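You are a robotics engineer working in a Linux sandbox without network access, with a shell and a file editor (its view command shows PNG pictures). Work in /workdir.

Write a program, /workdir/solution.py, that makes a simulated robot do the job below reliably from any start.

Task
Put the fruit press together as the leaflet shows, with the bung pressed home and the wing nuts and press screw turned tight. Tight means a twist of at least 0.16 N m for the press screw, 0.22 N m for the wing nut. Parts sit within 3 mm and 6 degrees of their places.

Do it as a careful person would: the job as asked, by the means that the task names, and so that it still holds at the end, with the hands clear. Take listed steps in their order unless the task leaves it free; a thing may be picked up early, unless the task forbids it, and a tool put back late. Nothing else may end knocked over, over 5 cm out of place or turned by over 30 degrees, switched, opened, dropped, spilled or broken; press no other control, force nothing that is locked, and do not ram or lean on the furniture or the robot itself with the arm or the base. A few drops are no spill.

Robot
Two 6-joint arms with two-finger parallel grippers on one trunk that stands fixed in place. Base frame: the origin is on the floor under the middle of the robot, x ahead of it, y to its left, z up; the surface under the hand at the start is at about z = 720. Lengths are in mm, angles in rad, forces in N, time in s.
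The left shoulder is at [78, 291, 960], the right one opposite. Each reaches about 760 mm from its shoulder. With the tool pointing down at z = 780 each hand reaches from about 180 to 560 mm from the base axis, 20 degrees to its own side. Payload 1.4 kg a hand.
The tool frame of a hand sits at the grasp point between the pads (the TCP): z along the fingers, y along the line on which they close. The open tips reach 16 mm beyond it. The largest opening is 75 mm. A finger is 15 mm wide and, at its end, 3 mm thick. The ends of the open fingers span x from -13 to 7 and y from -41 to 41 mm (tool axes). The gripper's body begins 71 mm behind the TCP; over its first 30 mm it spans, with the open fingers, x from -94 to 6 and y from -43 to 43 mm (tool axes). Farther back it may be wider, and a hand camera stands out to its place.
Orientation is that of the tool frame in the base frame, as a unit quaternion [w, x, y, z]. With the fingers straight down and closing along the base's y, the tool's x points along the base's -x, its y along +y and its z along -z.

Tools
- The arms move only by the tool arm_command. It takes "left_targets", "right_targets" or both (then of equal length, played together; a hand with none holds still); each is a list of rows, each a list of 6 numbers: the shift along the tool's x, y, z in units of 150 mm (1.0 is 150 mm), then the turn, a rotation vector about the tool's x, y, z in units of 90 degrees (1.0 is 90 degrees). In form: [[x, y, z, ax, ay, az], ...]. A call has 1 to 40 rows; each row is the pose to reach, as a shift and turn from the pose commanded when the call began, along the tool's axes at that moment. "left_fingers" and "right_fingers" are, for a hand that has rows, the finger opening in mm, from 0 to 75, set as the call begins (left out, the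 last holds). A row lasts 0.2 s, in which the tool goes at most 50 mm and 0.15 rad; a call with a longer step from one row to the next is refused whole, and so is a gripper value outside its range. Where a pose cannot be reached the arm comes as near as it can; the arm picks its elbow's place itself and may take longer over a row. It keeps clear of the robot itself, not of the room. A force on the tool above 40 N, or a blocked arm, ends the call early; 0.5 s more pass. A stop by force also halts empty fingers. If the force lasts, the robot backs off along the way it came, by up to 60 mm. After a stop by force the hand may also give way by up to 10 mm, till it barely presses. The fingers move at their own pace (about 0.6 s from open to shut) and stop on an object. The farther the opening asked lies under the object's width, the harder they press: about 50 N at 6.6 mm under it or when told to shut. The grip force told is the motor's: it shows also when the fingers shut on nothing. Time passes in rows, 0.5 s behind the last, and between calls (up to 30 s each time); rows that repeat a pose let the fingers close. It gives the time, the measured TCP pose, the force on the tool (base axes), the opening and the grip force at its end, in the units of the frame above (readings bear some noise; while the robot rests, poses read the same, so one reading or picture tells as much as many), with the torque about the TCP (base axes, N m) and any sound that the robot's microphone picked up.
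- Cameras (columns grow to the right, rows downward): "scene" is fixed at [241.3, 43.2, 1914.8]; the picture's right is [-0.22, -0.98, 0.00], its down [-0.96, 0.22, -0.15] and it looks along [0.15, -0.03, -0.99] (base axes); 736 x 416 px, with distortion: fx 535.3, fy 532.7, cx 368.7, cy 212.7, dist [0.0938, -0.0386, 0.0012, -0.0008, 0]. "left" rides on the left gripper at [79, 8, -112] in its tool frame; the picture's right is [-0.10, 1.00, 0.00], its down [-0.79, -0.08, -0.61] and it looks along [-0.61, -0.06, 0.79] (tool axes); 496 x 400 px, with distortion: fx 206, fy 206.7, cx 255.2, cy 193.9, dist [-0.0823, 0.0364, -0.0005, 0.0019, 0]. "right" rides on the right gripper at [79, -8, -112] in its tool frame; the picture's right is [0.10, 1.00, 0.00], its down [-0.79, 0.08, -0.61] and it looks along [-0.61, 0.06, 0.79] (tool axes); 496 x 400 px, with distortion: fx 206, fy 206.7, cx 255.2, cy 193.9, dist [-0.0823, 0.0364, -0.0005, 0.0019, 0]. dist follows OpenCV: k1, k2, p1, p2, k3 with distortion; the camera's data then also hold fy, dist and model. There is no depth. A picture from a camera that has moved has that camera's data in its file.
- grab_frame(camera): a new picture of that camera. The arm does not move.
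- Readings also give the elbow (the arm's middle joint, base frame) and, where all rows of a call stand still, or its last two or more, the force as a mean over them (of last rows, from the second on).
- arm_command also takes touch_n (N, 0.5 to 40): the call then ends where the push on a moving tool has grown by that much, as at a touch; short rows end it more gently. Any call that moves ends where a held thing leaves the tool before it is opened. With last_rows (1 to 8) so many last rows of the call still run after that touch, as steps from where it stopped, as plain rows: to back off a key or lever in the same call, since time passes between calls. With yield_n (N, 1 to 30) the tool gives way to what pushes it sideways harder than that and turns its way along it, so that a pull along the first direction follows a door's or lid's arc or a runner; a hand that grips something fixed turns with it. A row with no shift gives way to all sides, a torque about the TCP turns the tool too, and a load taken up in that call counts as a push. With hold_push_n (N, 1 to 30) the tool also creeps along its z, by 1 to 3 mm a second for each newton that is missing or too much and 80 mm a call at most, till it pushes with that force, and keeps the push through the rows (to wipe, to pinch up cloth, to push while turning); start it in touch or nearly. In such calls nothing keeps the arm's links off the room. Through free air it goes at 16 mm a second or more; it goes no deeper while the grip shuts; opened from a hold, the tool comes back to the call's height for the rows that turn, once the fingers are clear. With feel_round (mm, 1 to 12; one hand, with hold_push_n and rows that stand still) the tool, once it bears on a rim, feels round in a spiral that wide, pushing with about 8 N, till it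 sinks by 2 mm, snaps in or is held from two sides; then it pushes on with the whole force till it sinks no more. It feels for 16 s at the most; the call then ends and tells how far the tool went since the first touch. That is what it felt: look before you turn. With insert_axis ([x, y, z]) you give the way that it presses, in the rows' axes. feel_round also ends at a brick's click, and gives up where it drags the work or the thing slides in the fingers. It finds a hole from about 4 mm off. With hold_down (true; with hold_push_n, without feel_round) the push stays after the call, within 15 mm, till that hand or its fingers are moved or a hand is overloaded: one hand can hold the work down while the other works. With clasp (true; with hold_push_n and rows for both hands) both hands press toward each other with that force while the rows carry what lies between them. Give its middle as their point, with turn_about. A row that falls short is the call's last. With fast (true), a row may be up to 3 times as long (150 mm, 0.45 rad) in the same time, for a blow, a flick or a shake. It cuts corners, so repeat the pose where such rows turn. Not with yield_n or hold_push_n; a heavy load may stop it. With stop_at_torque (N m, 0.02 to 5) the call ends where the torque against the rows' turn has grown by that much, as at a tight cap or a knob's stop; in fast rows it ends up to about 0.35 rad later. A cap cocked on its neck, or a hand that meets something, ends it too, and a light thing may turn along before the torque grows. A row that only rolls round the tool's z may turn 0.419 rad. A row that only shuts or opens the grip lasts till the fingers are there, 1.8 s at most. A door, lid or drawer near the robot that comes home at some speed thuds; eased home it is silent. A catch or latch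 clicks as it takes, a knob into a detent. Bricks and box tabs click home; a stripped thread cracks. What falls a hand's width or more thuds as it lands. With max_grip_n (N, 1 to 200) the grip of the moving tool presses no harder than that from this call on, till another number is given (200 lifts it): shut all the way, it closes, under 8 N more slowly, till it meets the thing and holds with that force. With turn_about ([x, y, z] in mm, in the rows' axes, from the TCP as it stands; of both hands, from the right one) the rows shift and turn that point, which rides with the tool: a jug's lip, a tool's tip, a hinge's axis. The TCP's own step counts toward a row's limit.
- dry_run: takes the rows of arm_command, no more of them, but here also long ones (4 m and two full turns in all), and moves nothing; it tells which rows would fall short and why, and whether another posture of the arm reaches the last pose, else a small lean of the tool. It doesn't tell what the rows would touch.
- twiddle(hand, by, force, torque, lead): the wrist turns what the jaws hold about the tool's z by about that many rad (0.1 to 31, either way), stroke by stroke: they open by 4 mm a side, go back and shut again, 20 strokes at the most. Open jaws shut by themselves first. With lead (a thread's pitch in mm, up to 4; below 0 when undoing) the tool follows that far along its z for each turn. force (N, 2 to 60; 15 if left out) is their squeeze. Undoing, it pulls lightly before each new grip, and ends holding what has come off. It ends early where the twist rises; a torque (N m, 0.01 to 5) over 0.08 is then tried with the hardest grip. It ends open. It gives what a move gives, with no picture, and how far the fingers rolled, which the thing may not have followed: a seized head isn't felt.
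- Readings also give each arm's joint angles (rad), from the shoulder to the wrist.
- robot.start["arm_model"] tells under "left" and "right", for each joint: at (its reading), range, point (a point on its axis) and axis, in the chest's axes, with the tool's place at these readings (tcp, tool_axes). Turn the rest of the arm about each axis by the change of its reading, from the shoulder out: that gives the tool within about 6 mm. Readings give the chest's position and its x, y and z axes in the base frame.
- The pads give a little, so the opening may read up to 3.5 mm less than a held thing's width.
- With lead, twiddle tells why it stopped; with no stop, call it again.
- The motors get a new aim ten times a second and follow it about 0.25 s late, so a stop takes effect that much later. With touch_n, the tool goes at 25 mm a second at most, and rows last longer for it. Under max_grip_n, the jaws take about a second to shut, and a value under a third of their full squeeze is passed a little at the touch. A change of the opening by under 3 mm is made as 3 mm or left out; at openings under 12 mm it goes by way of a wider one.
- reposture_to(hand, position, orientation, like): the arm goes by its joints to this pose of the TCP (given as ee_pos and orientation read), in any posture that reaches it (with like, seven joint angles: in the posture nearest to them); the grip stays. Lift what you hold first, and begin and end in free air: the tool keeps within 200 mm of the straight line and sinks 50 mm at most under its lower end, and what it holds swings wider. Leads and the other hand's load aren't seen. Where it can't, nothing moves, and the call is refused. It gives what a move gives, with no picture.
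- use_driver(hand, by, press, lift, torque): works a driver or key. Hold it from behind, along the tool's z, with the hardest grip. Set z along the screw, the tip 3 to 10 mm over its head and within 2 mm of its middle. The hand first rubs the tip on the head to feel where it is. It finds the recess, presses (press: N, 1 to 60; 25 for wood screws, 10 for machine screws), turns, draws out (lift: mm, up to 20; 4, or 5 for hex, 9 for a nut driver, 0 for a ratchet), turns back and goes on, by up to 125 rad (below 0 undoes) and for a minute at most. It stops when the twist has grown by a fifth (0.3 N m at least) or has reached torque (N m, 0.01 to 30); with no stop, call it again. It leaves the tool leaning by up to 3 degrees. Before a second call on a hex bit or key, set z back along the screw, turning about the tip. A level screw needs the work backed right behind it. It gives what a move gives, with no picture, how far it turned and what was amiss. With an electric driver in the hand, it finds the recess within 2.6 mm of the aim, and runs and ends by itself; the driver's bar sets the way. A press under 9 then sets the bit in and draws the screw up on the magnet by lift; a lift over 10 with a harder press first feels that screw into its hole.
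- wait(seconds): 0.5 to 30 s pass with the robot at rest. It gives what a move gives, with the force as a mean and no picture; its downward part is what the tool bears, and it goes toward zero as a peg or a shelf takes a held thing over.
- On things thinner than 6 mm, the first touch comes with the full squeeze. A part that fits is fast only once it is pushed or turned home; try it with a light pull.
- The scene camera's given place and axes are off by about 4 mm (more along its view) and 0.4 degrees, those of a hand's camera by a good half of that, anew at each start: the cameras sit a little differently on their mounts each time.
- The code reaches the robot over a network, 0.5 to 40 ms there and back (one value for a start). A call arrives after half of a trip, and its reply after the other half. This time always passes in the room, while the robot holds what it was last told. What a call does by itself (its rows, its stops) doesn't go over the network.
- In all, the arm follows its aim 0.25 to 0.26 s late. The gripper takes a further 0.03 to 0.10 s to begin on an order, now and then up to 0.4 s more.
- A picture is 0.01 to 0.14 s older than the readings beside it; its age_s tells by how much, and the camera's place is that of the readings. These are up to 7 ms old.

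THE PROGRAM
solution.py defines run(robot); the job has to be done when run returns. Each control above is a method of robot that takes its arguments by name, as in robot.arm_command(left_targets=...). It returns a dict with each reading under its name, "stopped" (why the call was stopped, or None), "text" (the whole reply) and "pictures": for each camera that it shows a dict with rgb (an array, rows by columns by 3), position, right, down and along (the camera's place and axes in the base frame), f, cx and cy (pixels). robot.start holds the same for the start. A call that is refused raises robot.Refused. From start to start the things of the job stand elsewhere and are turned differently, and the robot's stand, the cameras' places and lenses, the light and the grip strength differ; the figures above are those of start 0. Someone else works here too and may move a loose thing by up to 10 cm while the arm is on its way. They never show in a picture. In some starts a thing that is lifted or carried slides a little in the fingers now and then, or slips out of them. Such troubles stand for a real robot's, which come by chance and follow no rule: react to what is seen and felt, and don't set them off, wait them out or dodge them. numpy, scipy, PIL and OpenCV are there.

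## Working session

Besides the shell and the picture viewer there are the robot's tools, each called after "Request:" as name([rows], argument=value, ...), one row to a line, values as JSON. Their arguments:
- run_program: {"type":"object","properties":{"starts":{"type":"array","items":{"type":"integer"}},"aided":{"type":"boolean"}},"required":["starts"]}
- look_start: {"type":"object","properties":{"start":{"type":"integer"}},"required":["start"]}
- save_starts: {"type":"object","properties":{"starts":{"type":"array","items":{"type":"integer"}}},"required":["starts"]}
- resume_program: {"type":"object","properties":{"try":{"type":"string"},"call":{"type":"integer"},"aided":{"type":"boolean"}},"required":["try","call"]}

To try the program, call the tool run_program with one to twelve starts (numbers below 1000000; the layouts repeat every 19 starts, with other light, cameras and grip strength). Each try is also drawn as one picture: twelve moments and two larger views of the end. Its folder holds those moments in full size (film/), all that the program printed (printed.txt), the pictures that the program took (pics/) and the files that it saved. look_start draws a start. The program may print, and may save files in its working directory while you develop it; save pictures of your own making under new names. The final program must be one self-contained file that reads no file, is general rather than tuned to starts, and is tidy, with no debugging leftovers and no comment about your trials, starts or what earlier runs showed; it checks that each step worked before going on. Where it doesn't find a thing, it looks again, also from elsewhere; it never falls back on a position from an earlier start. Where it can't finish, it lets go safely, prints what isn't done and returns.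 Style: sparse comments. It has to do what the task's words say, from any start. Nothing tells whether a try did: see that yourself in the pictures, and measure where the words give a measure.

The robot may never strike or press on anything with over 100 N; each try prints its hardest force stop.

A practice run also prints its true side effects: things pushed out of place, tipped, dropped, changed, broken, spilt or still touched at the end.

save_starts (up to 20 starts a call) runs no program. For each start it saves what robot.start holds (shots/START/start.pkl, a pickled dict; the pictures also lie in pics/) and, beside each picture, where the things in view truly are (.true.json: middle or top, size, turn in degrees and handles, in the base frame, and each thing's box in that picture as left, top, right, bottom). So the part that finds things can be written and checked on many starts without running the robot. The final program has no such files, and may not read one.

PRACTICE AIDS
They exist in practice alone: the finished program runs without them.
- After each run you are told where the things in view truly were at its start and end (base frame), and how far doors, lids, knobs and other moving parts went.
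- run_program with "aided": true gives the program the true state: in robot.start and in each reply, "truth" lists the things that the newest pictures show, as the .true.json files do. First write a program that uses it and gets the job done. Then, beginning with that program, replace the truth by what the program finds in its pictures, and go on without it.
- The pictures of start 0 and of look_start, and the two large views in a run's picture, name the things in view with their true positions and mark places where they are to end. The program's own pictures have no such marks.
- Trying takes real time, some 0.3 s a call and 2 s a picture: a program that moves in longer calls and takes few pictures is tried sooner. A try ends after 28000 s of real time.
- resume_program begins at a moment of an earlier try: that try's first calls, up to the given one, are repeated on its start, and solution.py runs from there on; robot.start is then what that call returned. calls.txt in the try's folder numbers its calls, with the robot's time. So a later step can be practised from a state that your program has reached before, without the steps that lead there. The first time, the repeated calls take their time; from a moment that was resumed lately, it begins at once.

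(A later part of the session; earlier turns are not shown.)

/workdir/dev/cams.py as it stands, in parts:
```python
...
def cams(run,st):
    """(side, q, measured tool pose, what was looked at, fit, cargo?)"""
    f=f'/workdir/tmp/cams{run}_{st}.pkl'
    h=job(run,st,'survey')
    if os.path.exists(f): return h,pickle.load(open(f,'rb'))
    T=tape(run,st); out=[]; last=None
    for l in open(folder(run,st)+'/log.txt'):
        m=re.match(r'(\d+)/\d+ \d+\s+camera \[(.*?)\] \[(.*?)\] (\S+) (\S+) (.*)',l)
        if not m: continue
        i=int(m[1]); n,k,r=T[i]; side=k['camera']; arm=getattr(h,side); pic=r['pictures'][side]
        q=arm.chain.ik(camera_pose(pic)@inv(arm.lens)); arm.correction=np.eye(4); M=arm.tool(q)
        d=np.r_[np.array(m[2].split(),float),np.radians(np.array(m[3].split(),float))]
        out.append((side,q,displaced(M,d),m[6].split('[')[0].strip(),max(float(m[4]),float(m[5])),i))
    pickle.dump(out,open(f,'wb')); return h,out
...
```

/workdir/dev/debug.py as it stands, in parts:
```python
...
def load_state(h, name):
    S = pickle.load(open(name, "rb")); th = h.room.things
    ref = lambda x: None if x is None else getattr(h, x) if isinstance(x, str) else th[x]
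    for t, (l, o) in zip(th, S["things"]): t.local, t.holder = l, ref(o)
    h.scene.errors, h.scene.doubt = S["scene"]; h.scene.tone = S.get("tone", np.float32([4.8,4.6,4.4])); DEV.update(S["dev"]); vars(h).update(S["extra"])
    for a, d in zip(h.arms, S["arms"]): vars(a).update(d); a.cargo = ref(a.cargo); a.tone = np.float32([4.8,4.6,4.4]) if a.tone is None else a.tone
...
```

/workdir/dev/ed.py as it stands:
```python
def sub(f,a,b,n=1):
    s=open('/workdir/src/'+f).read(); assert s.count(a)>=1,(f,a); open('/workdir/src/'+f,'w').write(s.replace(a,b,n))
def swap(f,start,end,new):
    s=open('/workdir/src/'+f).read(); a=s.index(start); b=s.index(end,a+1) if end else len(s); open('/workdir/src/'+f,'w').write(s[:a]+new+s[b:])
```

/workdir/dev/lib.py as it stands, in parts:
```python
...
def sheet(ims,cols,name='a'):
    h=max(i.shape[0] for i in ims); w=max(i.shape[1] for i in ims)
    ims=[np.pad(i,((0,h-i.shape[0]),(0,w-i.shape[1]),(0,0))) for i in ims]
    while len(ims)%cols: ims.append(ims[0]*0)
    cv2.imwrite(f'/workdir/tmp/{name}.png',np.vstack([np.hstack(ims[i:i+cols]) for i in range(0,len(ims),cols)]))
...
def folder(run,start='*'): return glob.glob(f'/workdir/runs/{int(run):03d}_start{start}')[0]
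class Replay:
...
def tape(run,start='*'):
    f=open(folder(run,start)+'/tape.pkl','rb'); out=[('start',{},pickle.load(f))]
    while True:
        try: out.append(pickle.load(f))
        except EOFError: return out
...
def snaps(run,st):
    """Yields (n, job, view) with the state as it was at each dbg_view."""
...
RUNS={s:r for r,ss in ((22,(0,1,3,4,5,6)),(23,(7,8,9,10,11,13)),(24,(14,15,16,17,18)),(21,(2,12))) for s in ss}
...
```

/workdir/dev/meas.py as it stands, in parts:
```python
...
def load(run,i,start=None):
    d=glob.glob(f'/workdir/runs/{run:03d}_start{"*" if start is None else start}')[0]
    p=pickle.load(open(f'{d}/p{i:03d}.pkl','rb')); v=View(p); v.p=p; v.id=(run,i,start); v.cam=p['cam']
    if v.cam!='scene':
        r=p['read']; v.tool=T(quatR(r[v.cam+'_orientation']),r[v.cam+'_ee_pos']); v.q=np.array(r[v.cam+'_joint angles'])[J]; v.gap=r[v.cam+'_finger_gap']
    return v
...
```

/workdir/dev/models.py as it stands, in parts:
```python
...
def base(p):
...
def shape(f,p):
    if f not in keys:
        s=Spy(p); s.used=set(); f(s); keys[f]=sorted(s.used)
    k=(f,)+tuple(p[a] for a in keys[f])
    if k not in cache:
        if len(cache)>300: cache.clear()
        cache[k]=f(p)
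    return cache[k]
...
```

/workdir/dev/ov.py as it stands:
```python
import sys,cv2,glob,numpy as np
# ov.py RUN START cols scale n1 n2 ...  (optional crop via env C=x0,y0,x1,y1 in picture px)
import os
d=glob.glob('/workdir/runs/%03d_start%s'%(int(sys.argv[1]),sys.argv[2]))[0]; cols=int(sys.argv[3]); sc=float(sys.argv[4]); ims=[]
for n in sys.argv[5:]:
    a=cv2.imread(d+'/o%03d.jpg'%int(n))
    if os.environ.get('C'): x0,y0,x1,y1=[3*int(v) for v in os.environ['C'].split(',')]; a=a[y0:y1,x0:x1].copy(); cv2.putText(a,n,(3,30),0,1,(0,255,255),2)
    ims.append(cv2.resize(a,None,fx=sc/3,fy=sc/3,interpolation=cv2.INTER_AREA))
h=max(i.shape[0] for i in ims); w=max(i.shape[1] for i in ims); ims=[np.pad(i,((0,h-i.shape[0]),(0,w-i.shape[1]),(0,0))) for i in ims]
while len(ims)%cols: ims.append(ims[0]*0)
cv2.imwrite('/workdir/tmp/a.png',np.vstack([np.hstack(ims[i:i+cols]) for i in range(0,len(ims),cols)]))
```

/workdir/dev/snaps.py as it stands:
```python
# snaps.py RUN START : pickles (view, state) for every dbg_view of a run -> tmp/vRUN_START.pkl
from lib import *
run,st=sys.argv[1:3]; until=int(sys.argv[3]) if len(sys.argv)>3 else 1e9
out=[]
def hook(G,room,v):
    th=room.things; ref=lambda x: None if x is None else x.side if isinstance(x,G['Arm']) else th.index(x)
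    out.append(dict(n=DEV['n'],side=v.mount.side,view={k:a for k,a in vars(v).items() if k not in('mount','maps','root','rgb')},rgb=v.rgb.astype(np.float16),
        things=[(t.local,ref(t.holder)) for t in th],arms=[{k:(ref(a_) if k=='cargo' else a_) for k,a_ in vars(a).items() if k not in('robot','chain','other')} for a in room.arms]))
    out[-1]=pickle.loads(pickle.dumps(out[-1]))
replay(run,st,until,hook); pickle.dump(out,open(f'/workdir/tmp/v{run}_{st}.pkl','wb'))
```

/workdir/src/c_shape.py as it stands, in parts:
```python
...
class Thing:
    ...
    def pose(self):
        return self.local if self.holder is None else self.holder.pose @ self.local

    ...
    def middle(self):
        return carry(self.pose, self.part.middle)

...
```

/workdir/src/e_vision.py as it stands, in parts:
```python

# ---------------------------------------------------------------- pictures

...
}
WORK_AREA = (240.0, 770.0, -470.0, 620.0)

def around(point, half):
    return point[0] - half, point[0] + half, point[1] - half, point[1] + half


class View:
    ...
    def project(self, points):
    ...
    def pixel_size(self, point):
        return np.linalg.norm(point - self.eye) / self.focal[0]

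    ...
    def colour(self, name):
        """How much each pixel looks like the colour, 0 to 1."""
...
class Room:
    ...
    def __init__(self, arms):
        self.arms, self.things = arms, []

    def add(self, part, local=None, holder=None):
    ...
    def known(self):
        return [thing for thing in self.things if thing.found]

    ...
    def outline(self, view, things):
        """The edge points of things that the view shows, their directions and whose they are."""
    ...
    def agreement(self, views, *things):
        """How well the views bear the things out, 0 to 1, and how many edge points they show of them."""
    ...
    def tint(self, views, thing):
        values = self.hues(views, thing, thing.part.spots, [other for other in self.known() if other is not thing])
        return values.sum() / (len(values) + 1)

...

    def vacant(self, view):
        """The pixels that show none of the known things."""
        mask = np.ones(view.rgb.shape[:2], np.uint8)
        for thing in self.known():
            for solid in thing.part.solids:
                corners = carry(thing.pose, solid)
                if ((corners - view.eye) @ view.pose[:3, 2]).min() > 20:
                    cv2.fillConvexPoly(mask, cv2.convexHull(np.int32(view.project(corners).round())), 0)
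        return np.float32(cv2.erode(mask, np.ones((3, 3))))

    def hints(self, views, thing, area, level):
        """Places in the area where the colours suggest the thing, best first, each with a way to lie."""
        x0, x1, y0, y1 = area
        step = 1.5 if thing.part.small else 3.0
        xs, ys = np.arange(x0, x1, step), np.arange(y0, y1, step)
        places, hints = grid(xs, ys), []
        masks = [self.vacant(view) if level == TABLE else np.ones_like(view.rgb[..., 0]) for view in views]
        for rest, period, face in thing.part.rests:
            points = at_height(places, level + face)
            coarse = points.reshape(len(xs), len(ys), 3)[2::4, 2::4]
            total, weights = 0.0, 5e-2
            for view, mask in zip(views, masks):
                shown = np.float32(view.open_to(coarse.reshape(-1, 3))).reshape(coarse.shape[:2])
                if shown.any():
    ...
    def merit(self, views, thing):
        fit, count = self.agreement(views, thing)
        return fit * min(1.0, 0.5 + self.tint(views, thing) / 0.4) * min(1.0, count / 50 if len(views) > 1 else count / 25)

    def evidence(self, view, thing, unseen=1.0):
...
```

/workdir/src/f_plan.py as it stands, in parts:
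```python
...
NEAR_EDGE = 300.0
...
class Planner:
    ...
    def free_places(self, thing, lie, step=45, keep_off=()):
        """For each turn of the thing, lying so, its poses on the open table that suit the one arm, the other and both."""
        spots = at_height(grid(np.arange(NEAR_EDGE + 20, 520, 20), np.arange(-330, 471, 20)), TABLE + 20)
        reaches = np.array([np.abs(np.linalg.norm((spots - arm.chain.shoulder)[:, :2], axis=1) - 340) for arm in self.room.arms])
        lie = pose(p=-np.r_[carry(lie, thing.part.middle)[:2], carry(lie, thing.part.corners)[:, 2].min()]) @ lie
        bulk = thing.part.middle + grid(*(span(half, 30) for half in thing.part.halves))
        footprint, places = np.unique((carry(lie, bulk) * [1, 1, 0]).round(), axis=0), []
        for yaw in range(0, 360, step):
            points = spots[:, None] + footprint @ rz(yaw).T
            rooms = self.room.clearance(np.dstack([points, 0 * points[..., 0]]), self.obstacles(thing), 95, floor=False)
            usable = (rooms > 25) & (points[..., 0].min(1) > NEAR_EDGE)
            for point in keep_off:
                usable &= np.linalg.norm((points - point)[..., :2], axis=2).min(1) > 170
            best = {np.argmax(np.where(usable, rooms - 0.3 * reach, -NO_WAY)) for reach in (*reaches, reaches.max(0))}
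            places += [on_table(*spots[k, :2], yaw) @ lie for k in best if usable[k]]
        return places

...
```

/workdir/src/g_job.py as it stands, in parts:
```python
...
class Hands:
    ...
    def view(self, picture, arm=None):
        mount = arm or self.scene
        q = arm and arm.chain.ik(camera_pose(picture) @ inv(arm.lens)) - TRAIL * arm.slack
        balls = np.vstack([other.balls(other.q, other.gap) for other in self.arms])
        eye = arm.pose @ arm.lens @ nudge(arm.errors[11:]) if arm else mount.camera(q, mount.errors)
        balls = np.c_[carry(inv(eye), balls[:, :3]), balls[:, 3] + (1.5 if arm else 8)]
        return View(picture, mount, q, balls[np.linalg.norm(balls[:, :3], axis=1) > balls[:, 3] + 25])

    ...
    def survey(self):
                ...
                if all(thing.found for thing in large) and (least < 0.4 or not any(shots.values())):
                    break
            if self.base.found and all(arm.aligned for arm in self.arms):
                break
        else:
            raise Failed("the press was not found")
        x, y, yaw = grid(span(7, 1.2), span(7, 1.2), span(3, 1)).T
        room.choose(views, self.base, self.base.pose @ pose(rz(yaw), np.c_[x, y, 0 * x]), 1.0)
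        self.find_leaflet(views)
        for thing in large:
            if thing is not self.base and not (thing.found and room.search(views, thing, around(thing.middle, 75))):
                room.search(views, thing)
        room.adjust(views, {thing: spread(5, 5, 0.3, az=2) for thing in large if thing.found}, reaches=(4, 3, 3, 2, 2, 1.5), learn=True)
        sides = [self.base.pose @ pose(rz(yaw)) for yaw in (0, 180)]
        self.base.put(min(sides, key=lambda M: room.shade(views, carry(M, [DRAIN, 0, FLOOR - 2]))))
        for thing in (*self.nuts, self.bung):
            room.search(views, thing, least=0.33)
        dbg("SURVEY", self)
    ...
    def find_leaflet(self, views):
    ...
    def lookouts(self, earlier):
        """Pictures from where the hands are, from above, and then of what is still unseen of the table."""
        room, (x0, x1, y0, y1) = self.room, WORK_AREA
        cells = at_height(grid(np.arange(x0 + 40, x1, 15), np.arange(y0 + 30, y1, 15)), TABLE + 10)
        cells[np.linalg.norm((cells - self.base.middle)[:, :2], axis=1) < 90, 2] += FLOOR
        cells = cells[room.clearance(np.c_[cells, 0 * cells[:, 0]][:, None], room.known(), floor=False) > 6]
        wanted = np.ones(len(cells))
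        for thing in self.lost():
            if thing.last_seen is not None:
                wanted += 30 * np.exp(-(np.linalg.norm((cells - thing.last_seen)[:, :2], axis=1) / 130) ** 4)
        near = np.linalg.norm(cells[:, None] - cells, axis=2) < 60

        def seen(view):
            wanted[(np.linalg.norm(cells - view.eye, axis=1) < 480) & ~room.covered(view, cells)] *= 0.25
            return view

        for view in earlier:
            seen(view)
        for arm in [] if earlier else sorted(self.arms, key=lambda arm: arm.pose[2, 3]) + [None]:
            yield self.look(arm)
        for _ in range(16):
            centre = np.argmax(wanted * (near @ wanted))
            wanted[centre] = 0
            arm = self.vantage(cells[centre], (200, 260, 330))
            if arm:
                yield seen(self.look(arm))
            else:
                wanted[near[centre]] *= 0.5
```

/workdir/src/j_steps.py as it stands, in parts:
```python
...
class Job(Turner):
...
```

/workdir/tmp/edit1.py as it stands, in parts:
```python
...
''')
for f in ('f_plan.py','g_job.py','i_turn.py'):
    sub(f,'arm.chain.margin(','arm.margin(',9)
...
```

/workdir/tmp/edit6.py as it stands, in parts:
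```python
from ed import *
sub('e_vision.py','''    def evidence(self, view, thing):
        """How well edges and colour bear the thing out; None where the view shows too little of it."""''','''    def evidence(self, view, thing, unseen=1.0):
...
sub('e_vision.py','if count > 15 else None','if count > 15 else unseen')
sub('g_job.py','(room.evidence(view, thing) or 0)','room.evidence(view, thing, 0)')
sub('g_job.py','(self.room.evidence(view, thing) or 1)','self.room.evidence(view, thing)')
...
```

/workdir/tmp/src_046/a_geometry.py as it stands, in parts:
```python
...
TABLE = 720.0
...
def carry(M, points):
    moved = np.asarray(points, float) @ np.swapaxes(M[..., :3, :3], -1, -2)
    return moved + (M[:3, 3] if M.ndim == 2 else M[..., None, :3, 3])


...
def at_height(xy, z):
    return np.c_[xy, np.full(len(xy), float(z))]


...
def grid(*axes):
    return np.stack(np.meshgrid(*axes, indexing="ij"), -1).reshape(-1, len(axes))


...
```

```bash
cd /workdir/dev; cat lib.py; python3 ov.py 49 1 3 1.2 131 133 134 135 136 137
```

```text
import sys,glob,pickle,os,time
os.environ['OMP_NUM_THREADS']=os.environ['OPENBLAS_NUM_THREADS']='1'
for f in sorted(glob.glob('/workdir/src/*.py'))+['/workdir/dev/debug.py']: exec(compile(open(f).read(),f,'exec'))
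DEV['dir']='/workdir/tmp'
def sheet(ims,cols,name='a'):
    h=max(i.shape[0] for i in ims); w=max(i.shape[1] for i in ims)
    ims=[np.pad(i,((0,h-i.shape[0]),(0,w-i.shape[1]),(0,0))) for i in ims]
    while len(ims)%cols: ims.append(ims[0]*0)
    cv2.imwrite(f'/workdir/tmp/{name}.png',np.vstack([np.hstack(ims[i:i+cols]) for i in range(0,len(ims),cols)]))
class End(BaseException): pass
def folder(run,start='*'): return glob.glob(f'/workdir/runs/{int(run):03d}_start{start}')[0]
class Replay:
    class Refused(Exception): pass
    def __init__(s,run,start='*',until=1e9):
        s.f=open(folder(run,start)+'/tape.pkl','rb'); s.start=pickle.load(s.f); s.until=until; DEV.update(n=0,calls=0,t=0.)
    def __getattr__(s,name):
        def call(**k):
            if DEV['calls']>=s.until: raise End('until')
            try: n,_,r=pickle.load(s.f)
            except EOFError: raise End('tape out')
            if n!=name: raise End(f'diverged at {DEV["calls"]}: {name} for {n}')
            DEV['calls']+=1; DEV['n']+=name=='grab_frame'; DEV['t']=r.get('time',DEV['t']); return r
        return call
def tape(run,start='*'):
    f=open(folder(run,start)+'/tape.pkl','rb'); out=[('start',{},pickle.load(f))]
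    while True:
        try: out.append(pickle.load(f))
        except EOFError: return out
def plot(curves,w=260,h=260,dots=True,title=''):
    im=np.full((h,w,3),255,np.uint8); A=np.vstack([np.c_[x,y] for x,y in curves]); lo,hi=A.min(0),A.max(0); hi=hi+1e-6
    f=lambda x,y: np.int32((np.c_[x,y]-lo)/(hi-lo)*[w-20,-(h-34)]+[10,h-16])
    if lo[1]<0<hi[1]: cv2.polylines(im,[f([lo[0],hi[0]],[0,0])],False,(200,200,200))
    for (x,y),c in zip(curves,itertools.cycle([(200,0,0),(0,0,220),(0,150,0),(0,150,200),(150,0,150),(0,0,0)])):
        if dots!='only': cv2.polylines(im,[f(x,y)],False,c,1,cv2.LINE_AA)
        if dots:
            for p in f(x,y): cv2.circle(im,tuple(p),1,c,-1)
    cv2.putText(im,'%s y %.2f..%.2f'%(title,lo[1],hi[1]),(2,12),0,.4,(0,0,0)); cv2.putText(im,'x %.2f..%.2f'%(lo[0],hi[0]),(2,h-3),0,.4,(0,0,0)); return im
import io,contextlib,types
def replay(run,st,until=1e9,hook=None):
    """Runs the run's own solution.py on its tape; returns its module namespace with ['H']."""
    G={}; exec(compile(open(folder(run,st)+'/solution.py').read(),'sol','exec'),G)
    R=Replay(run,st,until); G['DEV']=DEV; DEV['log']=io.StringIO(); G['Tap']=lambda r:r; G['save_state']=lambda h,*a:G.update(H=h)
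    G['dbg_view']=lambda room,v,text='': hook and hook(G,room,v)
    try: G['run'](R)
    except (End,Exception) as e: print("replay end:",e)
    DEV['log']=None; return G
def job(run,st,name=None):
    h=Job(Replay(run,st))
    if name: load_state(h,name if '/' in name else folder(run,st)+'/'+name+'.pkl')
    return h
def snaps(run,st):
    """Yields (n, job, view) with the state as it was at each dbg_view."""
    f=f'/workdir/tmp/v{run}_{st}.pkl'
    if not os.path.exists(f): os.system(f'cd /workdir/dev; python3 snaps.py {run} {st} >/dev/null')
    h=job(run,st); th=h.room.things; ref=lambda x: None if x is None else getattr(h,x) if isinstance(x,str) else th[x]
    for s in pickle.load(open(f,'rb')):
        for t,(l,o) in zip(th,s['things']): t.local,t.holder=l,ref(o)
        for a,d in zip(h.arms,s['arms']): vars(a).update(d); a.cargo=ref(a.cargo)
        v=View.__new__(View); vars(v).update(s['view']); v.mount=getattr(h,s['side']); v.maps={}; v.rgb=s['rgb'].astype(np.float32); v.root=np.sqrt(v.rgb+10); v.n=s['n']
        yield s['n'],h,v
RUNS={s:r for r,ss in ((22,(0,1,3,4,5,6)),(23,(7,8,9,10,11,13)),(24,(14,15,16,17,18)),(21,(2,12))) for s in ss}
def assemble(h):
    b=h.base; h.strainer.put(b.pose@shift(z=FLOOR),b); h.cage.put(b.pose@pose(rz(90),(0,0,FLOOR)),b)
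    for s,slot in zip(h.staves,SLOTS): s.put(h.cage.pose@slot,h.cage)
    h.ram.put(b.pose@shift(z=FLOOR+20),b); h.beam.put(b.pose@pose(rz(90),(0,0,SHOULDER)),b); h.bung.put(b.pose@shift(DRAIN,0,FLOOR-7.2),b)
def topview(h,x=(250,780),y=(-480,330),sc=.55,text='',extra=()):
    im=np.full((int((x[1]-x[0])*sc),int((y[1]-y[0])*sc),3),235,np.uint8)
    f=lambda P: np.int32(np.c_[(y[1]-P[:,1])*sc,(x[1]-P[:,0])*sc]*8)
    col=dict(steel=(170,170,170),cream=(255,60,60),brown=(60,90,130),wood=(90,170,220),red=(40,40,200),brass=(0,160,0),black=(0,0,0))
    S=[(carry(t.pose,s),t) for t in h.room.known() for s in t.part.solids]
    for P,t in sorted(S,key=lambda a:a[0][:,2].max()+1000*(a[1].part.size<30)):
        c=col[t.part.colour] if t is not h.leaflet else (200,220,220)
        if t is h.base and P[:,2].max()<TABLE+18: c=(120,120,200)
        if t is h.base and P[:,2].max()>TABLE+36: c=(70,70,70)
        if t is h.base and 18<P[:,2].max()-TABLE<27: cv2.polylines(im,[cv2.convexHull(f(P))],True,c,1,cv2.LINE_AA,3); continue
        cv2.fillConvexPoly(im,cv2.convexHull(f(P)),c,cv2.LINE_AA,3)
    for P,c in extra: cv2.polylines(im,[f(np.array(P))],False,c,1,cv2.LINE_AA,3)
    cv2.putText(im,str(text),(3,16),0,.6,(0,0,0),2); return im[ WARN:0@0.061] global loadsave.cpp:275 findDecoder imread_('/workdir/runs/049_start1/o137.jpg'): can't open/read file: check file path/integrity
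Traceback (most recent call last):
  File "/workdir/dev/ov.py", line 8, in <module>
    ims.append(cv2.resize(a,None,fx=sc/3,fy=sc/3,interpolation=cv2.INTER_AREA))
               ~~~~~~~~~~^^^^^^^^^^^^^^^^^^^^^^^^^^^^^^^^^^^^^^^^^^^^^^^^^^^^^
cv2.error: OpenCV(4.12.0) /io/opencv/modules/imgproc/src/resize.cpp:4208: error: (-215:Assertion failed) !ssize.empty() in function 'resize'
```

View /workdir/tmp/a.png

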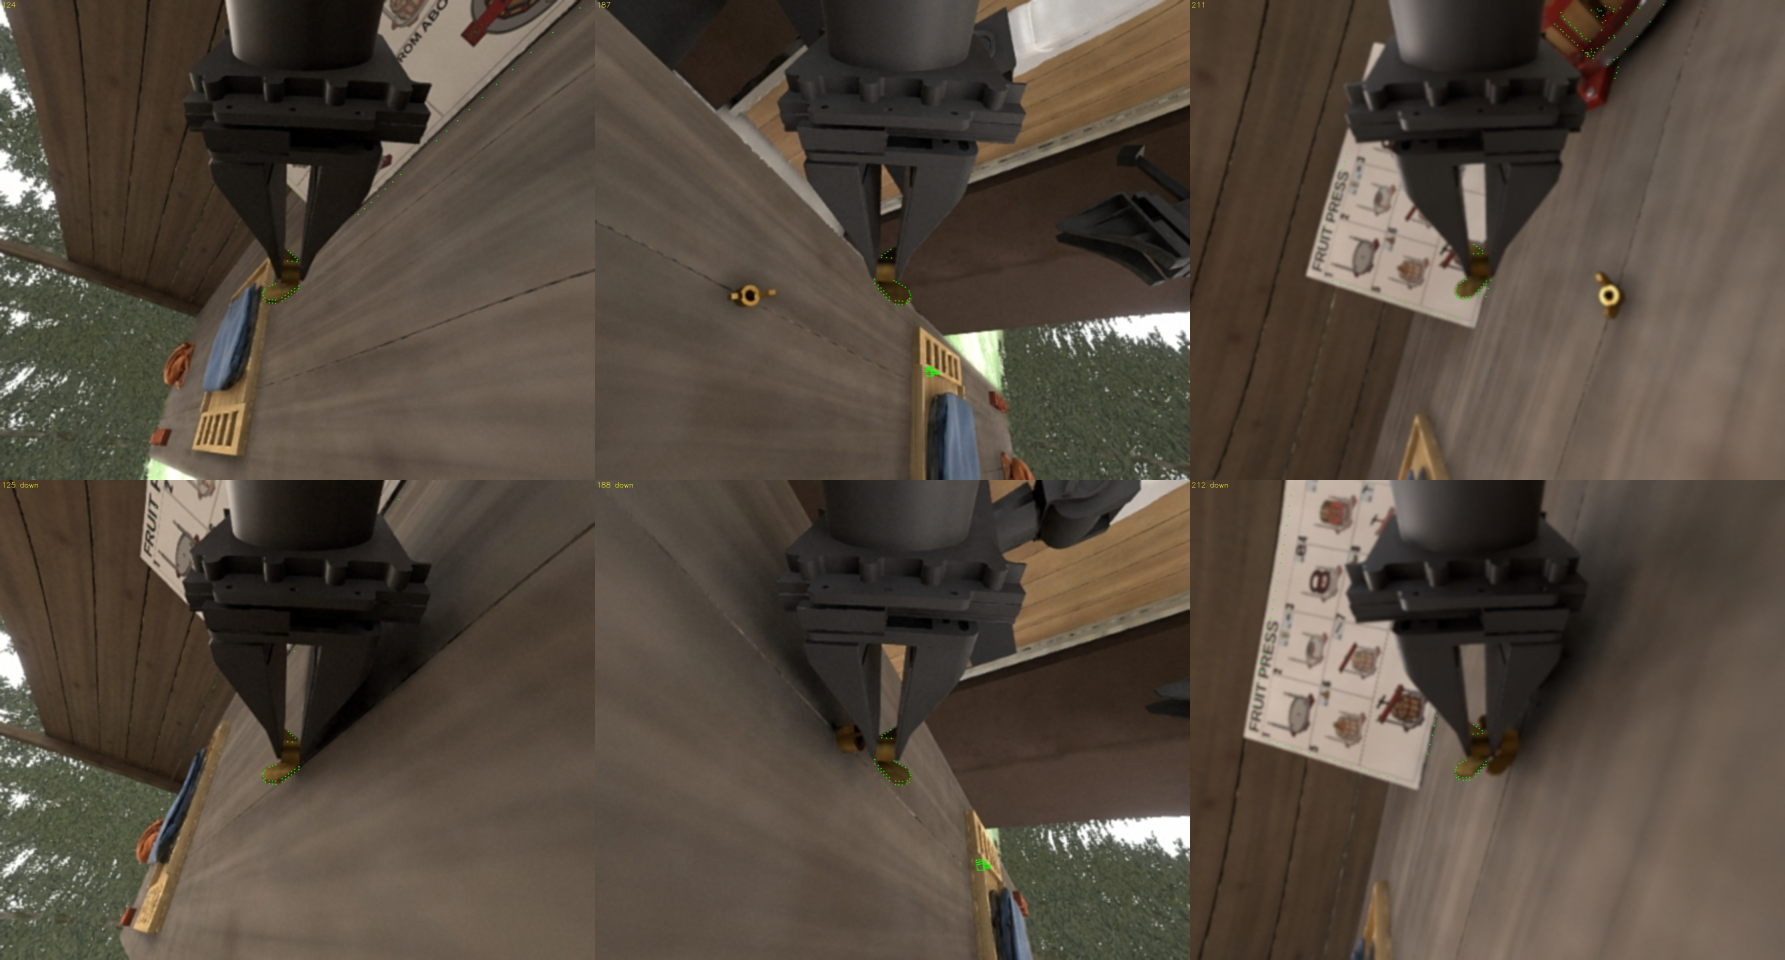

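```bash
cd /workdir/dev; cat > raw.py <<'E'
from lib import *
# raw.py RUN START cols scale n...
run,st,cols,sc=sys.argv[1],sys.argv[2],int(sys.argv[3]),float(sys.argv[4]); want=[int(a) for a in sys.argv[5:]]
first=int(open(folder(run,st)+'/log.txt').readline().split()[0].split('/')[1]) if os.environ.get('RES') else 0
n=first; ims={}
for name,k,r in tape(run,st)[1:]:
    if name=='grab_frame':
        n+=1
        if n in want:
            im=r['pictures'][k['camera']]['rgb'][:,:,::-1]
            if k['camera']!='scene': im=im[::-1,::-1]
            im=cv2.resize(np.ascontiguousarray(im),None,fx=sc,fy=sc,interpolation=cv2.INTER_CUBIC); cv2.putText(im,'%d %s'%(n,k['camera']),(3,18),0,.6,(0,255,255),1); ims[n]=im
sheet([ims[n] for n in want if n in ims],cols)
E
RES=1 python3 raw.py 49 1 3 1.2 131 132 133 134 136 137; cat snaps.py
```

```text
# snaps.py RUN START : pickles (view, state) for every dbg_view of a run -> tmp/vRUN_START.pkl
from lib import *
run,st=sys.argv[1:3]; until=int(sys.argv[3]) if len(sys.argv)>3 else 1e9
out=[]
def hook(G,room,v):
    th=room.things; ref=lambda x: None if x is None else x.side if isinstance(x,G['Arm']) else th.index(x)
    out.append(dict(n=DEV['n'],side=v.mount.side,view={k:a for k,a in vars(v).items() if k not in('mount','maps','root','rgb')},rgb=v.rgb.astype(np.float16),
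        things=[(t.local,ref(t.holder)) for t in th],arms=[{k:(ref(a_) if k=='cargo' else a_) for k,a_ in vars(a).items() if k not in('robot','chain','other')} for a in room.arms]))
    out[-1]=pickle.loads(pickle.dumps(out[-1]))
replay(run,st,until,hook); pickle.dump(out,open(f'/workdir/tmp/v{run}_{st}.pkl','wb'))
```

View /workdir/tmp/a.png

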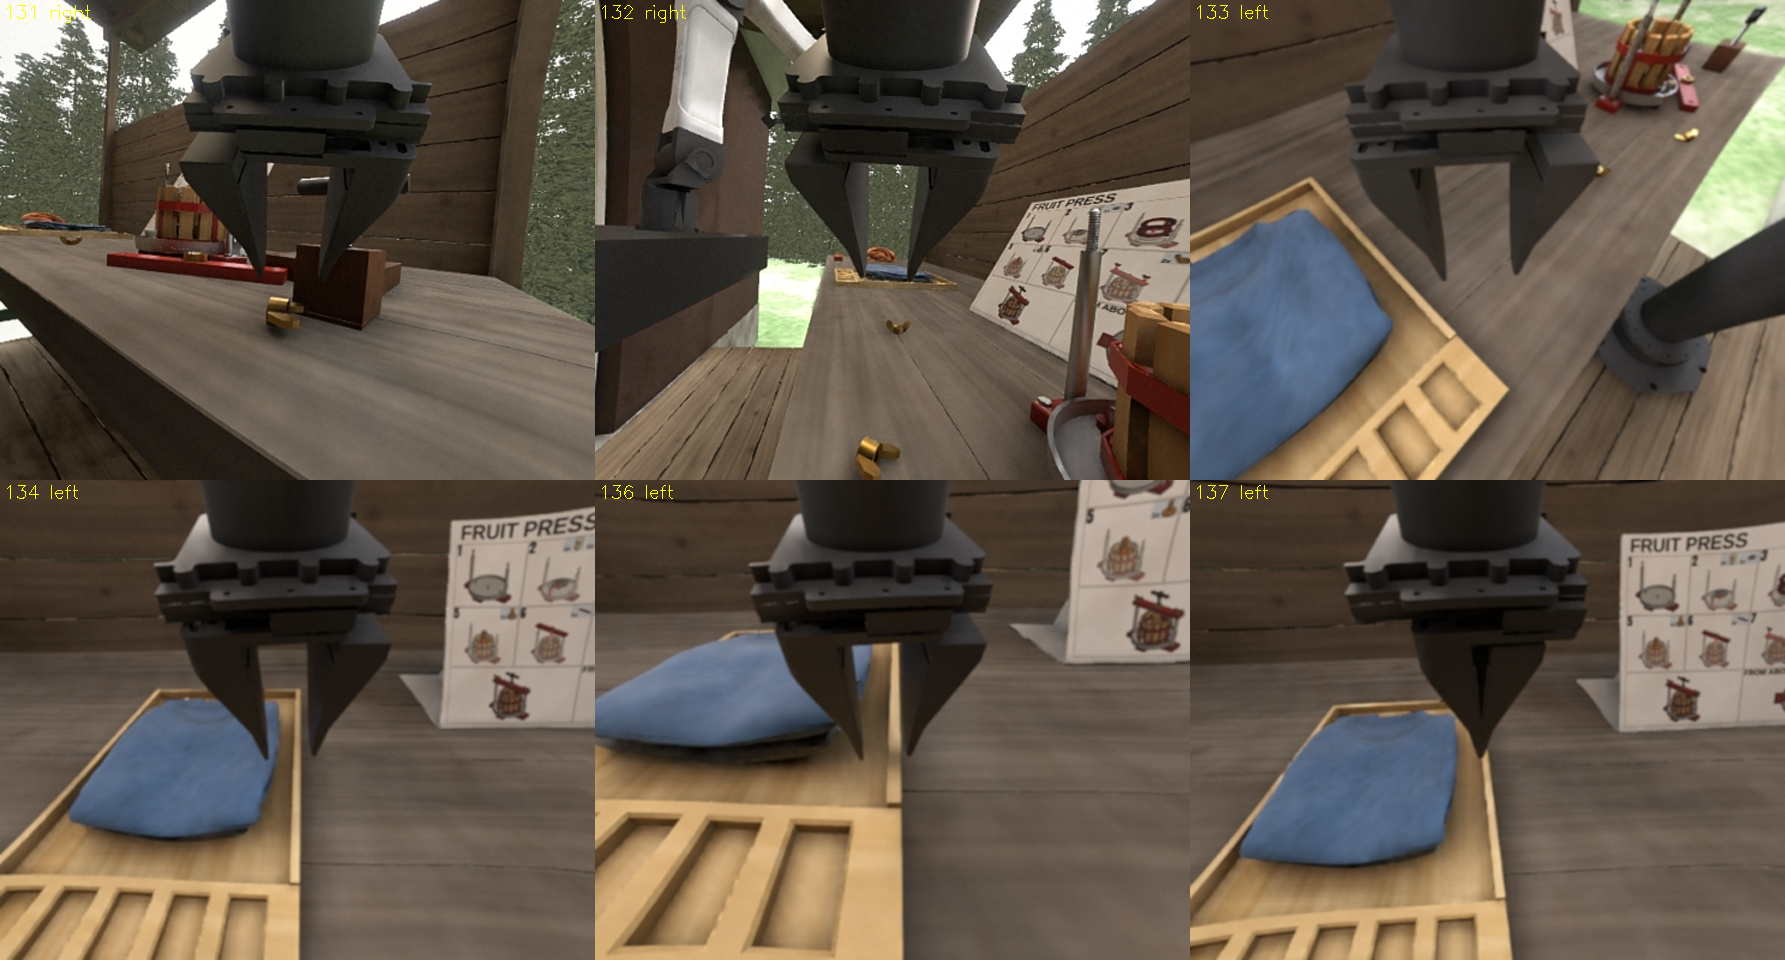

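```bash
cd /workdir/dev; (time python3 snaps.py 49 1 830 | tail -2) 2>&1 | tail -5; ls -la ../tmp/*.pkl; python3 - <<'E'
import json,glob,numpy as np
R={}
for f in glob.glob('/workdir/shots/*/pics/*scene.true.json')+glob.glob('/workdir/shots/*/*scene.true.json'):
    d=json.load(open(f)); L=d if isinstance(d,list) else d.get('things',d)
    for t in L:
        p=t.get('middle') or t.get('top') or t.get('position')
        R.setdefault(t['name'],[]).append(p)
for k,v in R.items():
    v=np.array(v); print(k,len(v),v.min(0).round(),v.max(0).round())
E
```

```text
replay end: until

real	1m50.284s
user	1m47.601s
sys	0m1.321s
-rw-r--r-- 1 agent agent      2514 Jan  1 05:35 ../tmp/cams44_10.pkl
-rw-r--r-- 1 agent agent     19296 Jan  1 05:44 ../tmp/cams44_11.pkl
-rw-r--r-- 1 agent agent     47709 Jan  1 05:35 ../tmp/cams44_15.pkl
-rw-r--r-- 1 agent agent     42785 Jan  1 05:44 ../tmp/cams44_3.pkl
-rw-r--r-- 1 agent agent     26501 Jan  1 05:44 ../tmp/cams45_0.pkl
-rw-r--r-- 1 agent agent     31020 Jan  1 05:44 ../tmp/cams45_4.pkl
-rw-r--r-- 1 agent agent      6797 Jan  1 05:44 ../tmp/cams45_8.pkl
-rw-r--r-- 1 agent agent     31067 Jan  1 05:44 ../tmp/cams45_9.pkl
-rw-r--r-- 1 agent agent     55535 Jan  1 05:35 ../tmp/cams46_12.pkl
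-rw-r--r-- 1 agent agent       656 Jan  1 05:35 ../tmp/cams46_13.pkl
-rw-r--r-- 1 agent agent     54918 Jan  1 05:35 ../tmp/cams46_14.pkl
-rw-r--r-- 1 agent agent     29299 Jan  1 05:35 ../tmp/cams46_5.pkl
-rw-r--r-- 1 agent agent     59331 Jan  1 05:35 ../tmp/cams46_8.pkl
-rw-r--r-- 1 agent agent      1562 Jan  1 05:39 ../tmp/meas.pkl
-rw-r--r-- 1 agent agent     12058 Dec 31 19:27 ../tmp/s2.pkl
-rw-r--r-- 1 agent agent     12062 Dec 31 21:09 ../tmp/s21_12_481.pkl
-rw-r--r-- 1 agent agent     12058 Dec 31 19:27 ../tmp/s7.pkl
-rw-r--r-- 1 agent agent     11893 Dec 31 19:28 ../tmp/s8.pkl
-rw-r--r-- 1 agent agent     12319 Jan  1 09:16 ../tmp/survey0.pkl
-rw-r--r-- 1 agent agent     12319 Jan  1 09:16 ../tmp/survey1.pkl
-rw-r--r-- 1 agent agent     12319 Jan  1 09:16 ../tmp/survey10.pkl
-rw-r--r-- 1 agent agent     12319 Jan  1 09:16 ../tmp/survey11.pkl
-rw-r--r-- 1 agent agent     12319 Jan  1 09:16 ../tmp/survey12.pkl
-rw-r--r-- 1 agent agent     12319 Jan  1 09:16 ../tmp/survey13.pkl
-rw-r--r-- 1 agent agent     12319 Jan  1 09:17 ../tmp/survey14.pkl
-rw-r--r-- 1 agent agent     12319 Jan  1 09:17 ../tmp/survey15.pkl
-rw-r--r-- 1 agent agent     12319 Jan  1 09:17 ../tmp/survey16.pkl
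-rw-r--r-- 1 agent agent     12319 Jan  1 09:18 ../tmp/survey17.pkl
-rw-r--r-- 1 agent agent     12319 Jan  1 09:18 ../tmp/survey18.pkl
-rw-r--r-- 1 agent agent     12319 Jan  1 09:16 ../tmp/survey2.pkl
-rw-r--r-- 1 agent agent     12319 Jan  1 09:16 ../tmp/survey3.pkl
-rw-r--r-- 1 agent agent     12319 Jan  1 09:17 ../tmp/survey4.pkl
-rw-r--r-- 1 agent agent     12319 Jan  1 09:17 ../tmp/survey5.pkl
-rw-r--r-- 1 agent agent     12319 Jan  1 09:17 ../tmp/survey6.pkl
-rw-r--r-- 1 agent agent     12319 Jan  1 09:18 ../tmp/survey7.pkl
-rw-r--r-- 1 agent agent     12319 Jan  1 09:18 ../tmp/survey8.pkl
-rw-r--r-- 1 agent agent     12319 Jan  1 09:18 ../tmp/survey9.pkl
-rw-r--r-- 1 agent agent  32251265 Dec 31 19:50 ../tmp/v17.pkl
-rw-r--r-- 1 agent agent  24233555 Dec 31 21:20 ../tmp/v22_0.pkl
-rw-r--r-- 1 agent agent  24234035 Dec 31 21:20 ../tmp/v22_1.pkl
-rw-r--r-- 1 agent agent  29080295 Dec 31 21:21 ../tmp/v22_3.pkl
-rw-r--r-- 1 agent agent  25445240 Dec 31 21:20 ../tmp/v22_4.pkl
-rw-r--r-- 1 agent agent  20598506 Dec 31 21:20 ../tmp/v22_5.pkl
-rw-r--r-- 1 agent agent  27868617 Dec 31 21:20 ../tmp/v22_6.pkl
-rw-r--r-- 1 agent agent  58169605 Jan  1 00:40 ../tmp/v41_11.pkl
-rw-r--r-- 1 agent agent  20039070 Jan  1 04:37 ../tmp/v45_12.pkl
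-rw-r--r-- 1 agent agent 309792590 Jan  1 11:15 ../tmp/v48_0.pkl
-rw-r--r-- 1 agent agent 253323935 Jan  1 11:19 ../tmp/v48_1.pkl
-rw-r--r-- 1 agent agent 108513849 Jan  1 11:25 ../tmp/v48_4.pkl
-rw-r--r-- 1 agent agent 107903802 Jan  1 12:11 ../tmp/v49_1.pkl
-rw-r--r-- 1 agent agent  19123588 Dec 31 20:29 ../tmp/v6.pklTraceback (most recent call last):
  File "<stdin>", line 9, in <module>
    return umr_minimum(a, axis, None, out, keepdims, initial, where)
TypeError: '<=' not supported between instances of 'NoneType' and 'NoneType'
```

```bash
cd /workdir/dev; cat > t55.py <<'E'
from lib import *
ims=[]
for st in range(19):
    r=RUNS[st]; f=open(folder(r,st)+'/tape.pkl','rb'); s=pickle.load(f)
    im=s['pictures']['scene']['rgb'][:,:,::-1].copy(); h=Job(Replay(r,st)); v=h.view(s['pictures']['scene'])
    x0,x1,y0,y1=WORK_AREA
    cv2.polylines(im,[np.int32(v.project(at_height(np.array([[x0,y0],[x0,y1],[x1,y1],[x1,y0]]),TABLE)))],True,(0,255,0),1)
    im=cv2.resize(im[:300],None,fx=.62,fy=.62,interpolation=cv2.INTER_AREA); cv2.putText(im,str(st),(3,18),0,.6,(0,255,255),2); ims.append(im)
sheet(ims,4)
E
python3 t55.py
```

```text
(no output)
```

View /workdir/tmp/a.png

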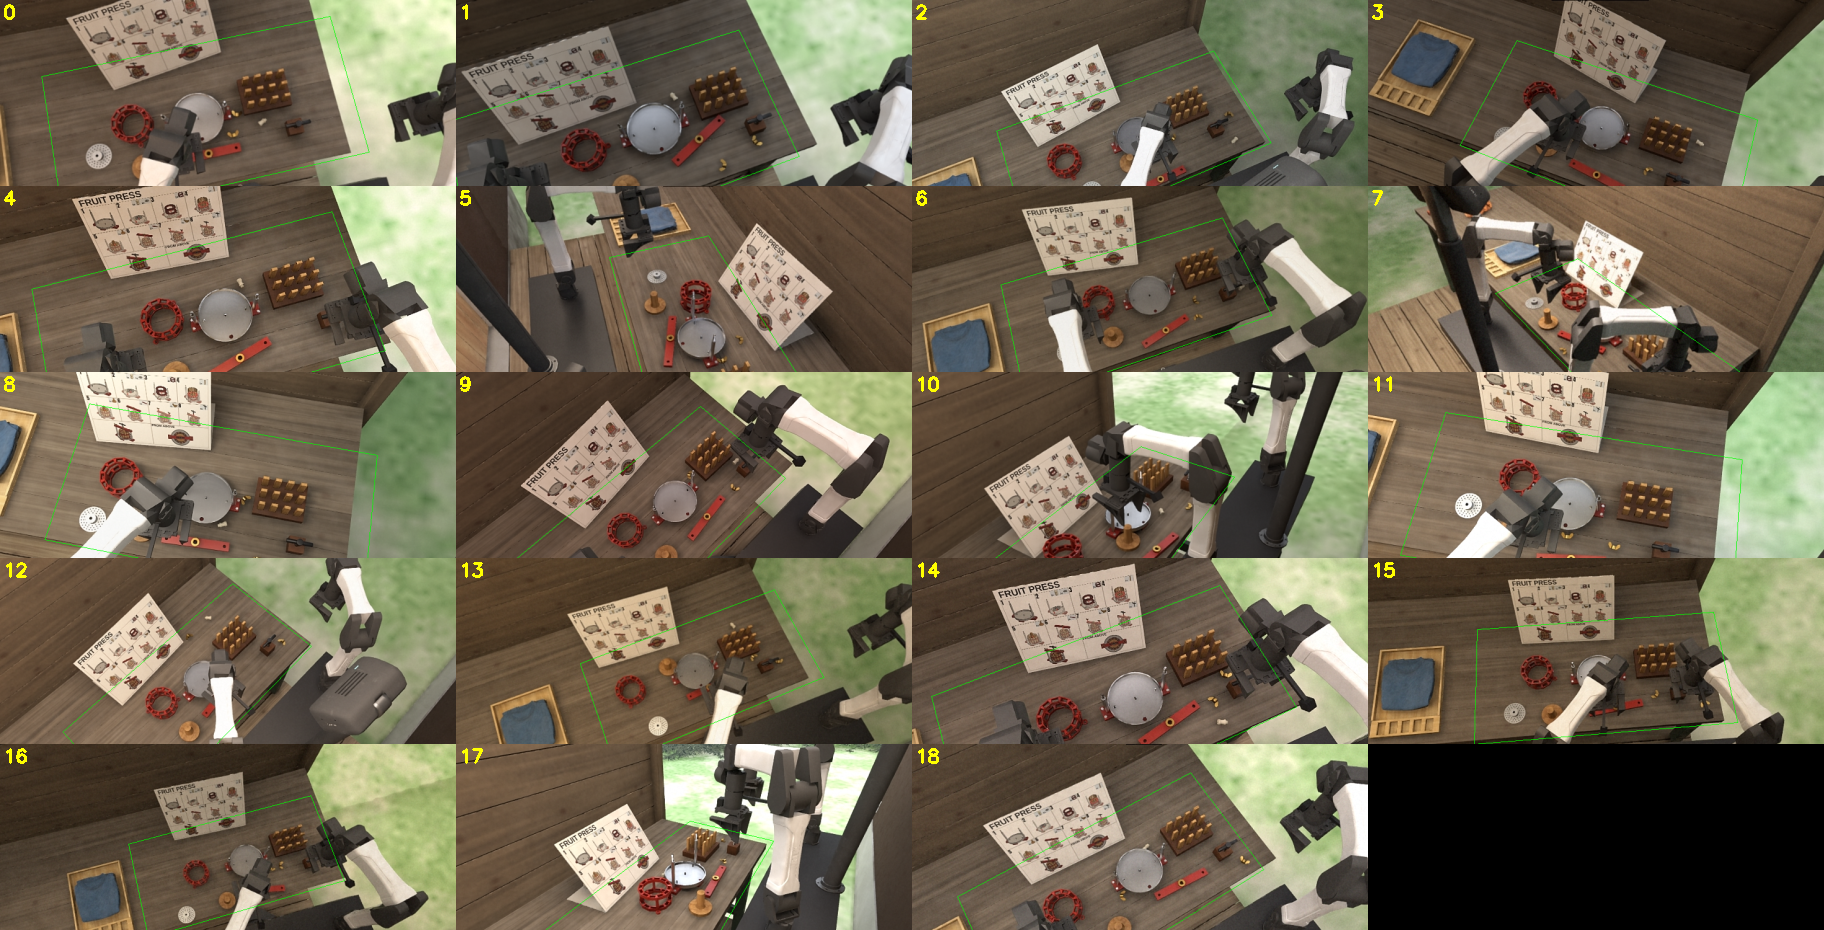

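```bash
cd /workdir; PYTHONPATH=dev python3 - <<'E'
from ed import *
swap('e_vision.py','    def vacant(self, view):','    def hints(','''    def silhouette(self, view, things):
        mask = np.zeros(view.rgb.shape[:2], np.uint8)
        for thing in things:
            for solid in thing.part.solids:
                corners = carry(thing.pose, solid)
                if ((corners - view.eye) @ view.pose[:3, 2]).min() > 20:
                    cv2.fillConvexPoly(mask, cv2.convexHull(np.int32(view.project(corners).round())), 1)
        return mask

    def vacant(self, view):
        """The pixels that show none of the known things."""
        return np.float32(1 - cv2.dilate(self.silhouette(view, self.known()), np.ones((3, 3))))

    def spill(self, view, thing):
        """How much the thing's colour goes on beyond its outline."""
        gaps = cv2.distanceTransform(1 - self.silhouette(view, [thing]), cv2.DIST_L2, 3)
        pixel = view.pixel_size(thing.middle)
        band = (gaps > 1.5 + 2 / pixel) & (gaps < 3 + 9 / pixel) & (self.vacant(view) > 0)
        return view.colour(thing.part.colour)[band].sum() / (band.sum() + 10)

''')
E
cd dev; cat > t56.py <<'E'
from lib import *
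for run,st in ((49,1),(48,0),(48,1),(48,4)):
    out={}
    for n,h,v in snaps(run,st):
        for t in h.room.known():
            if t.holder is None and t.part.holds and (t.part.slim or t.part.small):
                fit,c=h.room.agreement([v],t)
                if c>25 and v.pixel_size(t.middle)<1.6:
                    out.setdefault((t.part.name,t.middle[1]>560),[]).append((fit,h.room.tint([v],t),h.room.spill(v,t),n))
    for k,a in out.items():
        a=np.array(a); g=a[a[:,0]>.35]
        if len(g): print(run,st,k,len(g),'fit',np.percentile(g[:,0],[5,50,95]),'tint',np.percentile(g[:,1],[5,50,95]),'spill',np.percentile(g[:,2],[0,5,50,95,100]), g[g[:,2].argmax(),3])
E
time python3 t56.py
```

```text
49 1 ('wing nut', np.False_) 22 fit [0.4  0.57 0.74] tint [0.31 0.63 0.85] spill [0.   0.   0.01 0.04 0.05] 159.0
49 1 ('wing nut', np.True_) 31 fit [0.36 0.41 0.58] tint [0.27 0.47 0.55] spill [0.16 0.22 0.38 0.48 0.48] 147.0
48 0 ('bung', np.False_) 4 fit [0.57 0.66 0.69] tint [0.34 0.81 0.94] spill [0.   0.   0.   0.01 0.01] 15.0
48 0 ('wing nut', np.False_) 64 fit [0.37 0.5  0.7 ] tint [0.26 0.64 0.83] spill [0.   0.   0.01 0.02 0.03] 127.0
48 1 ('bung', np.False_) 4 fit [0.6  0.62 0.67] tint [0.64 0.76 0.9 ] spill [0.01 0.01 0.04 0.15 0.17] 13.0
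48 1 ('wing nut', np.False_) 39 fit [0.36 0.57 0.74] tint [0.39 0.71 0.9 ] spill [0.   0.   0.01 0.01 0.05] 201.0
48 4 ('bung', np.False_) 8 fit [0.41 0.71 0.74] tint [0.71 0.87 0.94] spill [0.05 0.06 0.11 0.21 0.22] 15.0
48 4 ('wing nut', np.False_) 4 fit [0.47 0.57 0.6 ] tint [0.27 0.43 0.57] spill [0. 0. 0. 0. 0.] 78.0
real	0m12.889s
user	0m11.631s
sys	0m0.994s
```

```bash
cd /workdir; PYTHONPATH=dev python3 - <<'E'
from ed import *
sub('e_vision.py','''        return fit * min(1.0, 0.5 + self.tint(views, thing) / 0.4) * min(1.0, count / 50 if len(views) > 1 else count / 25)
''','''        colour = self.tint(views, thing) - (2 * self.spill(views[0], thing) if thing.part.slim else 0)
        return fit * np.clip(0.5 + colour / 0.4, 0, 1) * min(1.0, count / 50 if len(views) > 1 else count / 25)
''')
sub('e_vision.py','''        self.arms, self.things = arms, []
''','''        self.arms, self.things, self.area = arms, [], WORK_AREA
''')
sub('e_vision.py','''        x0, x1, y0, y1 = area
        step = 1.5 if thing.part.small else 3.0
        xs, ys = np.arange(x0, x1, step), np.arange(y0, y1, step)
''','''        (x0, y0), (x1, y1) = np.maximum(area, self.area)[::2], np.minimum(area, self.area)[1::2]
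        step = 1.5 if thing.part.small else 3.0
        xs, ys = np.arange(x0, max(x1, x0 + 20), step), np.arange(y0, max(y1, y0 + 20), step)
''')
sub('e_vision.py','WORK_AREA = (240.0, 770.0, -470.0, 620.0)','WORK_AREA = (240.0, 770.0, -560.0, 620.0)')
sub('g_job.py','''        self.find_leaflet(views)
''','''        room.area = WORK_AREA[:2] + around(self.base.middle, 510)[2:]
        self.find_leaflet(views)
''')
sub('g_job.py','room, (x0, x1, y0, y1) = self.room, WORK_AREA','room, (x0, x1, y0, y1) = self.room, self.room.area')
sub('f_plan.py','''        spots = at_height(grid(np.arange(NEAR_EDGE + 20, 520, 20), np.arange(-330, 471, 20)), TABLE + 20)
''','''        y0, y1 = self.room.area[2:]
        spots = at_height(grid(np.arange(NEAR_EDGE + 20, 520, 20), np.arange(y0 + 120, y1 - 120, 20)), TABLE + 20)
''')
s=open('dev/debug.py').read()
s=s.replace("    h.scene.errors, h.scene.doubt = S[\"scene\"]","    h.room.area = WORK_AREA[:2] + around(h.base.middle, 510)[2:]\n    h.scene.errors, h.scene.doubt = S[\"scene\"]")
open('dev/debug.py','w').write(s)
s=open('dev/lib.py').read()
s=s.replace("        for a,d in zip(h.arms,s['arms'])","        h.room.area=WORK_AREA[:2]+around(h.base.middle,510)[2:]\n        for a,d in zip(h.arms,s['arms'])")
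open('dev/lib.py','w').write(s)
E
cat dev/t50.py; cat dev/t54.py; cat dev/t22.py
```

```text
from lib import *
import io
Hands.find=lambda *a:None
for st in map(int,sys.argv[1:]):
    run=RUNS[st]; t0=time.time()
    h=Job(Replay(run,st)); DEV['log']=io.StringIO()
    views=[]; orig=h.view
    h.view=lambda p,arm=None:(views.append(orig(p,arm)),views[-1])[1]
    try: h.survey()
    except (End,Exception) as e: print(st,'end',repr(e)); continue
    b=h.base.pose; ty=min((110,60,10,-40),key=lambda y:abs(y-b[1,3])); off=np.array([495-b[0,3],ty-b[1,3],720-b[2,3]])
    fits=np.array([h.room.agreement([v],*h.room.known())[0] for v in views[2:]])
    tries=[l.split('try ')[1] for l in DEV['log'].getvalue().split('\n') if 'try bung' in l or 'try wing' in l]
    print(st,'off',off.round(1),'yaw %.1f'%wrap(heading(b[:3,0]),180),'fit min %.2f mean %.2f'%(fits.min(),fits.mean()),'x,J4',[(round(a.errors[0],1),round(a.errors[8]*57.3,1)) for a in h.arms].__str__().replace('np.float64',''),[t.part.name for t in h.room.things if not t.found],'%.0fs'%(time.time()-t0),flush=True)
    save_state(h,'/workdir/tmp/survey%d.pkl'%st)
from lib import *
h=job(48,1,'s15'); P=h.planner; part=h.nuts[0].part
G=grasps_of(part,part.holds[:2],h.room,h.left); print(len(G[0]),np.unique(G[2],return_counts=True)); print(np.unique(np.round(np.degrees(np.arctan2(G[0][:,0,2],np.abs(G[0][:,1,2]))))))
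part.holds=part.holds[:2]
for nut in h.nuts:
    goals = [Stop(place @ pose(rx(lean), 8.4 * np.sin(np.radians(abs(lean))) * UP), lands=place, spare=4.5) for place in P.free_places(nut, np.eye(4)) for lean in (-30, 30)]
    dbg(nut); r=P.plan(nut,goals); print(r and (r[0],r[2].round(2)))
from lib import *
class Stopper(Exception): pass
for st in range(19):
    h=job(RUNS[st],st,'/workdir/tmp/survey%d.pkl'%st); t0=time.time(); print('==',st)
    def take(*a,**k): raise Stopper
    h.take=h.grip=take
    try: h.fit_bung()
    except Stopper: pass
    except Failed as e: print('FAILED',e)
    print('   %.1f s'%(time.time()-t0))
```

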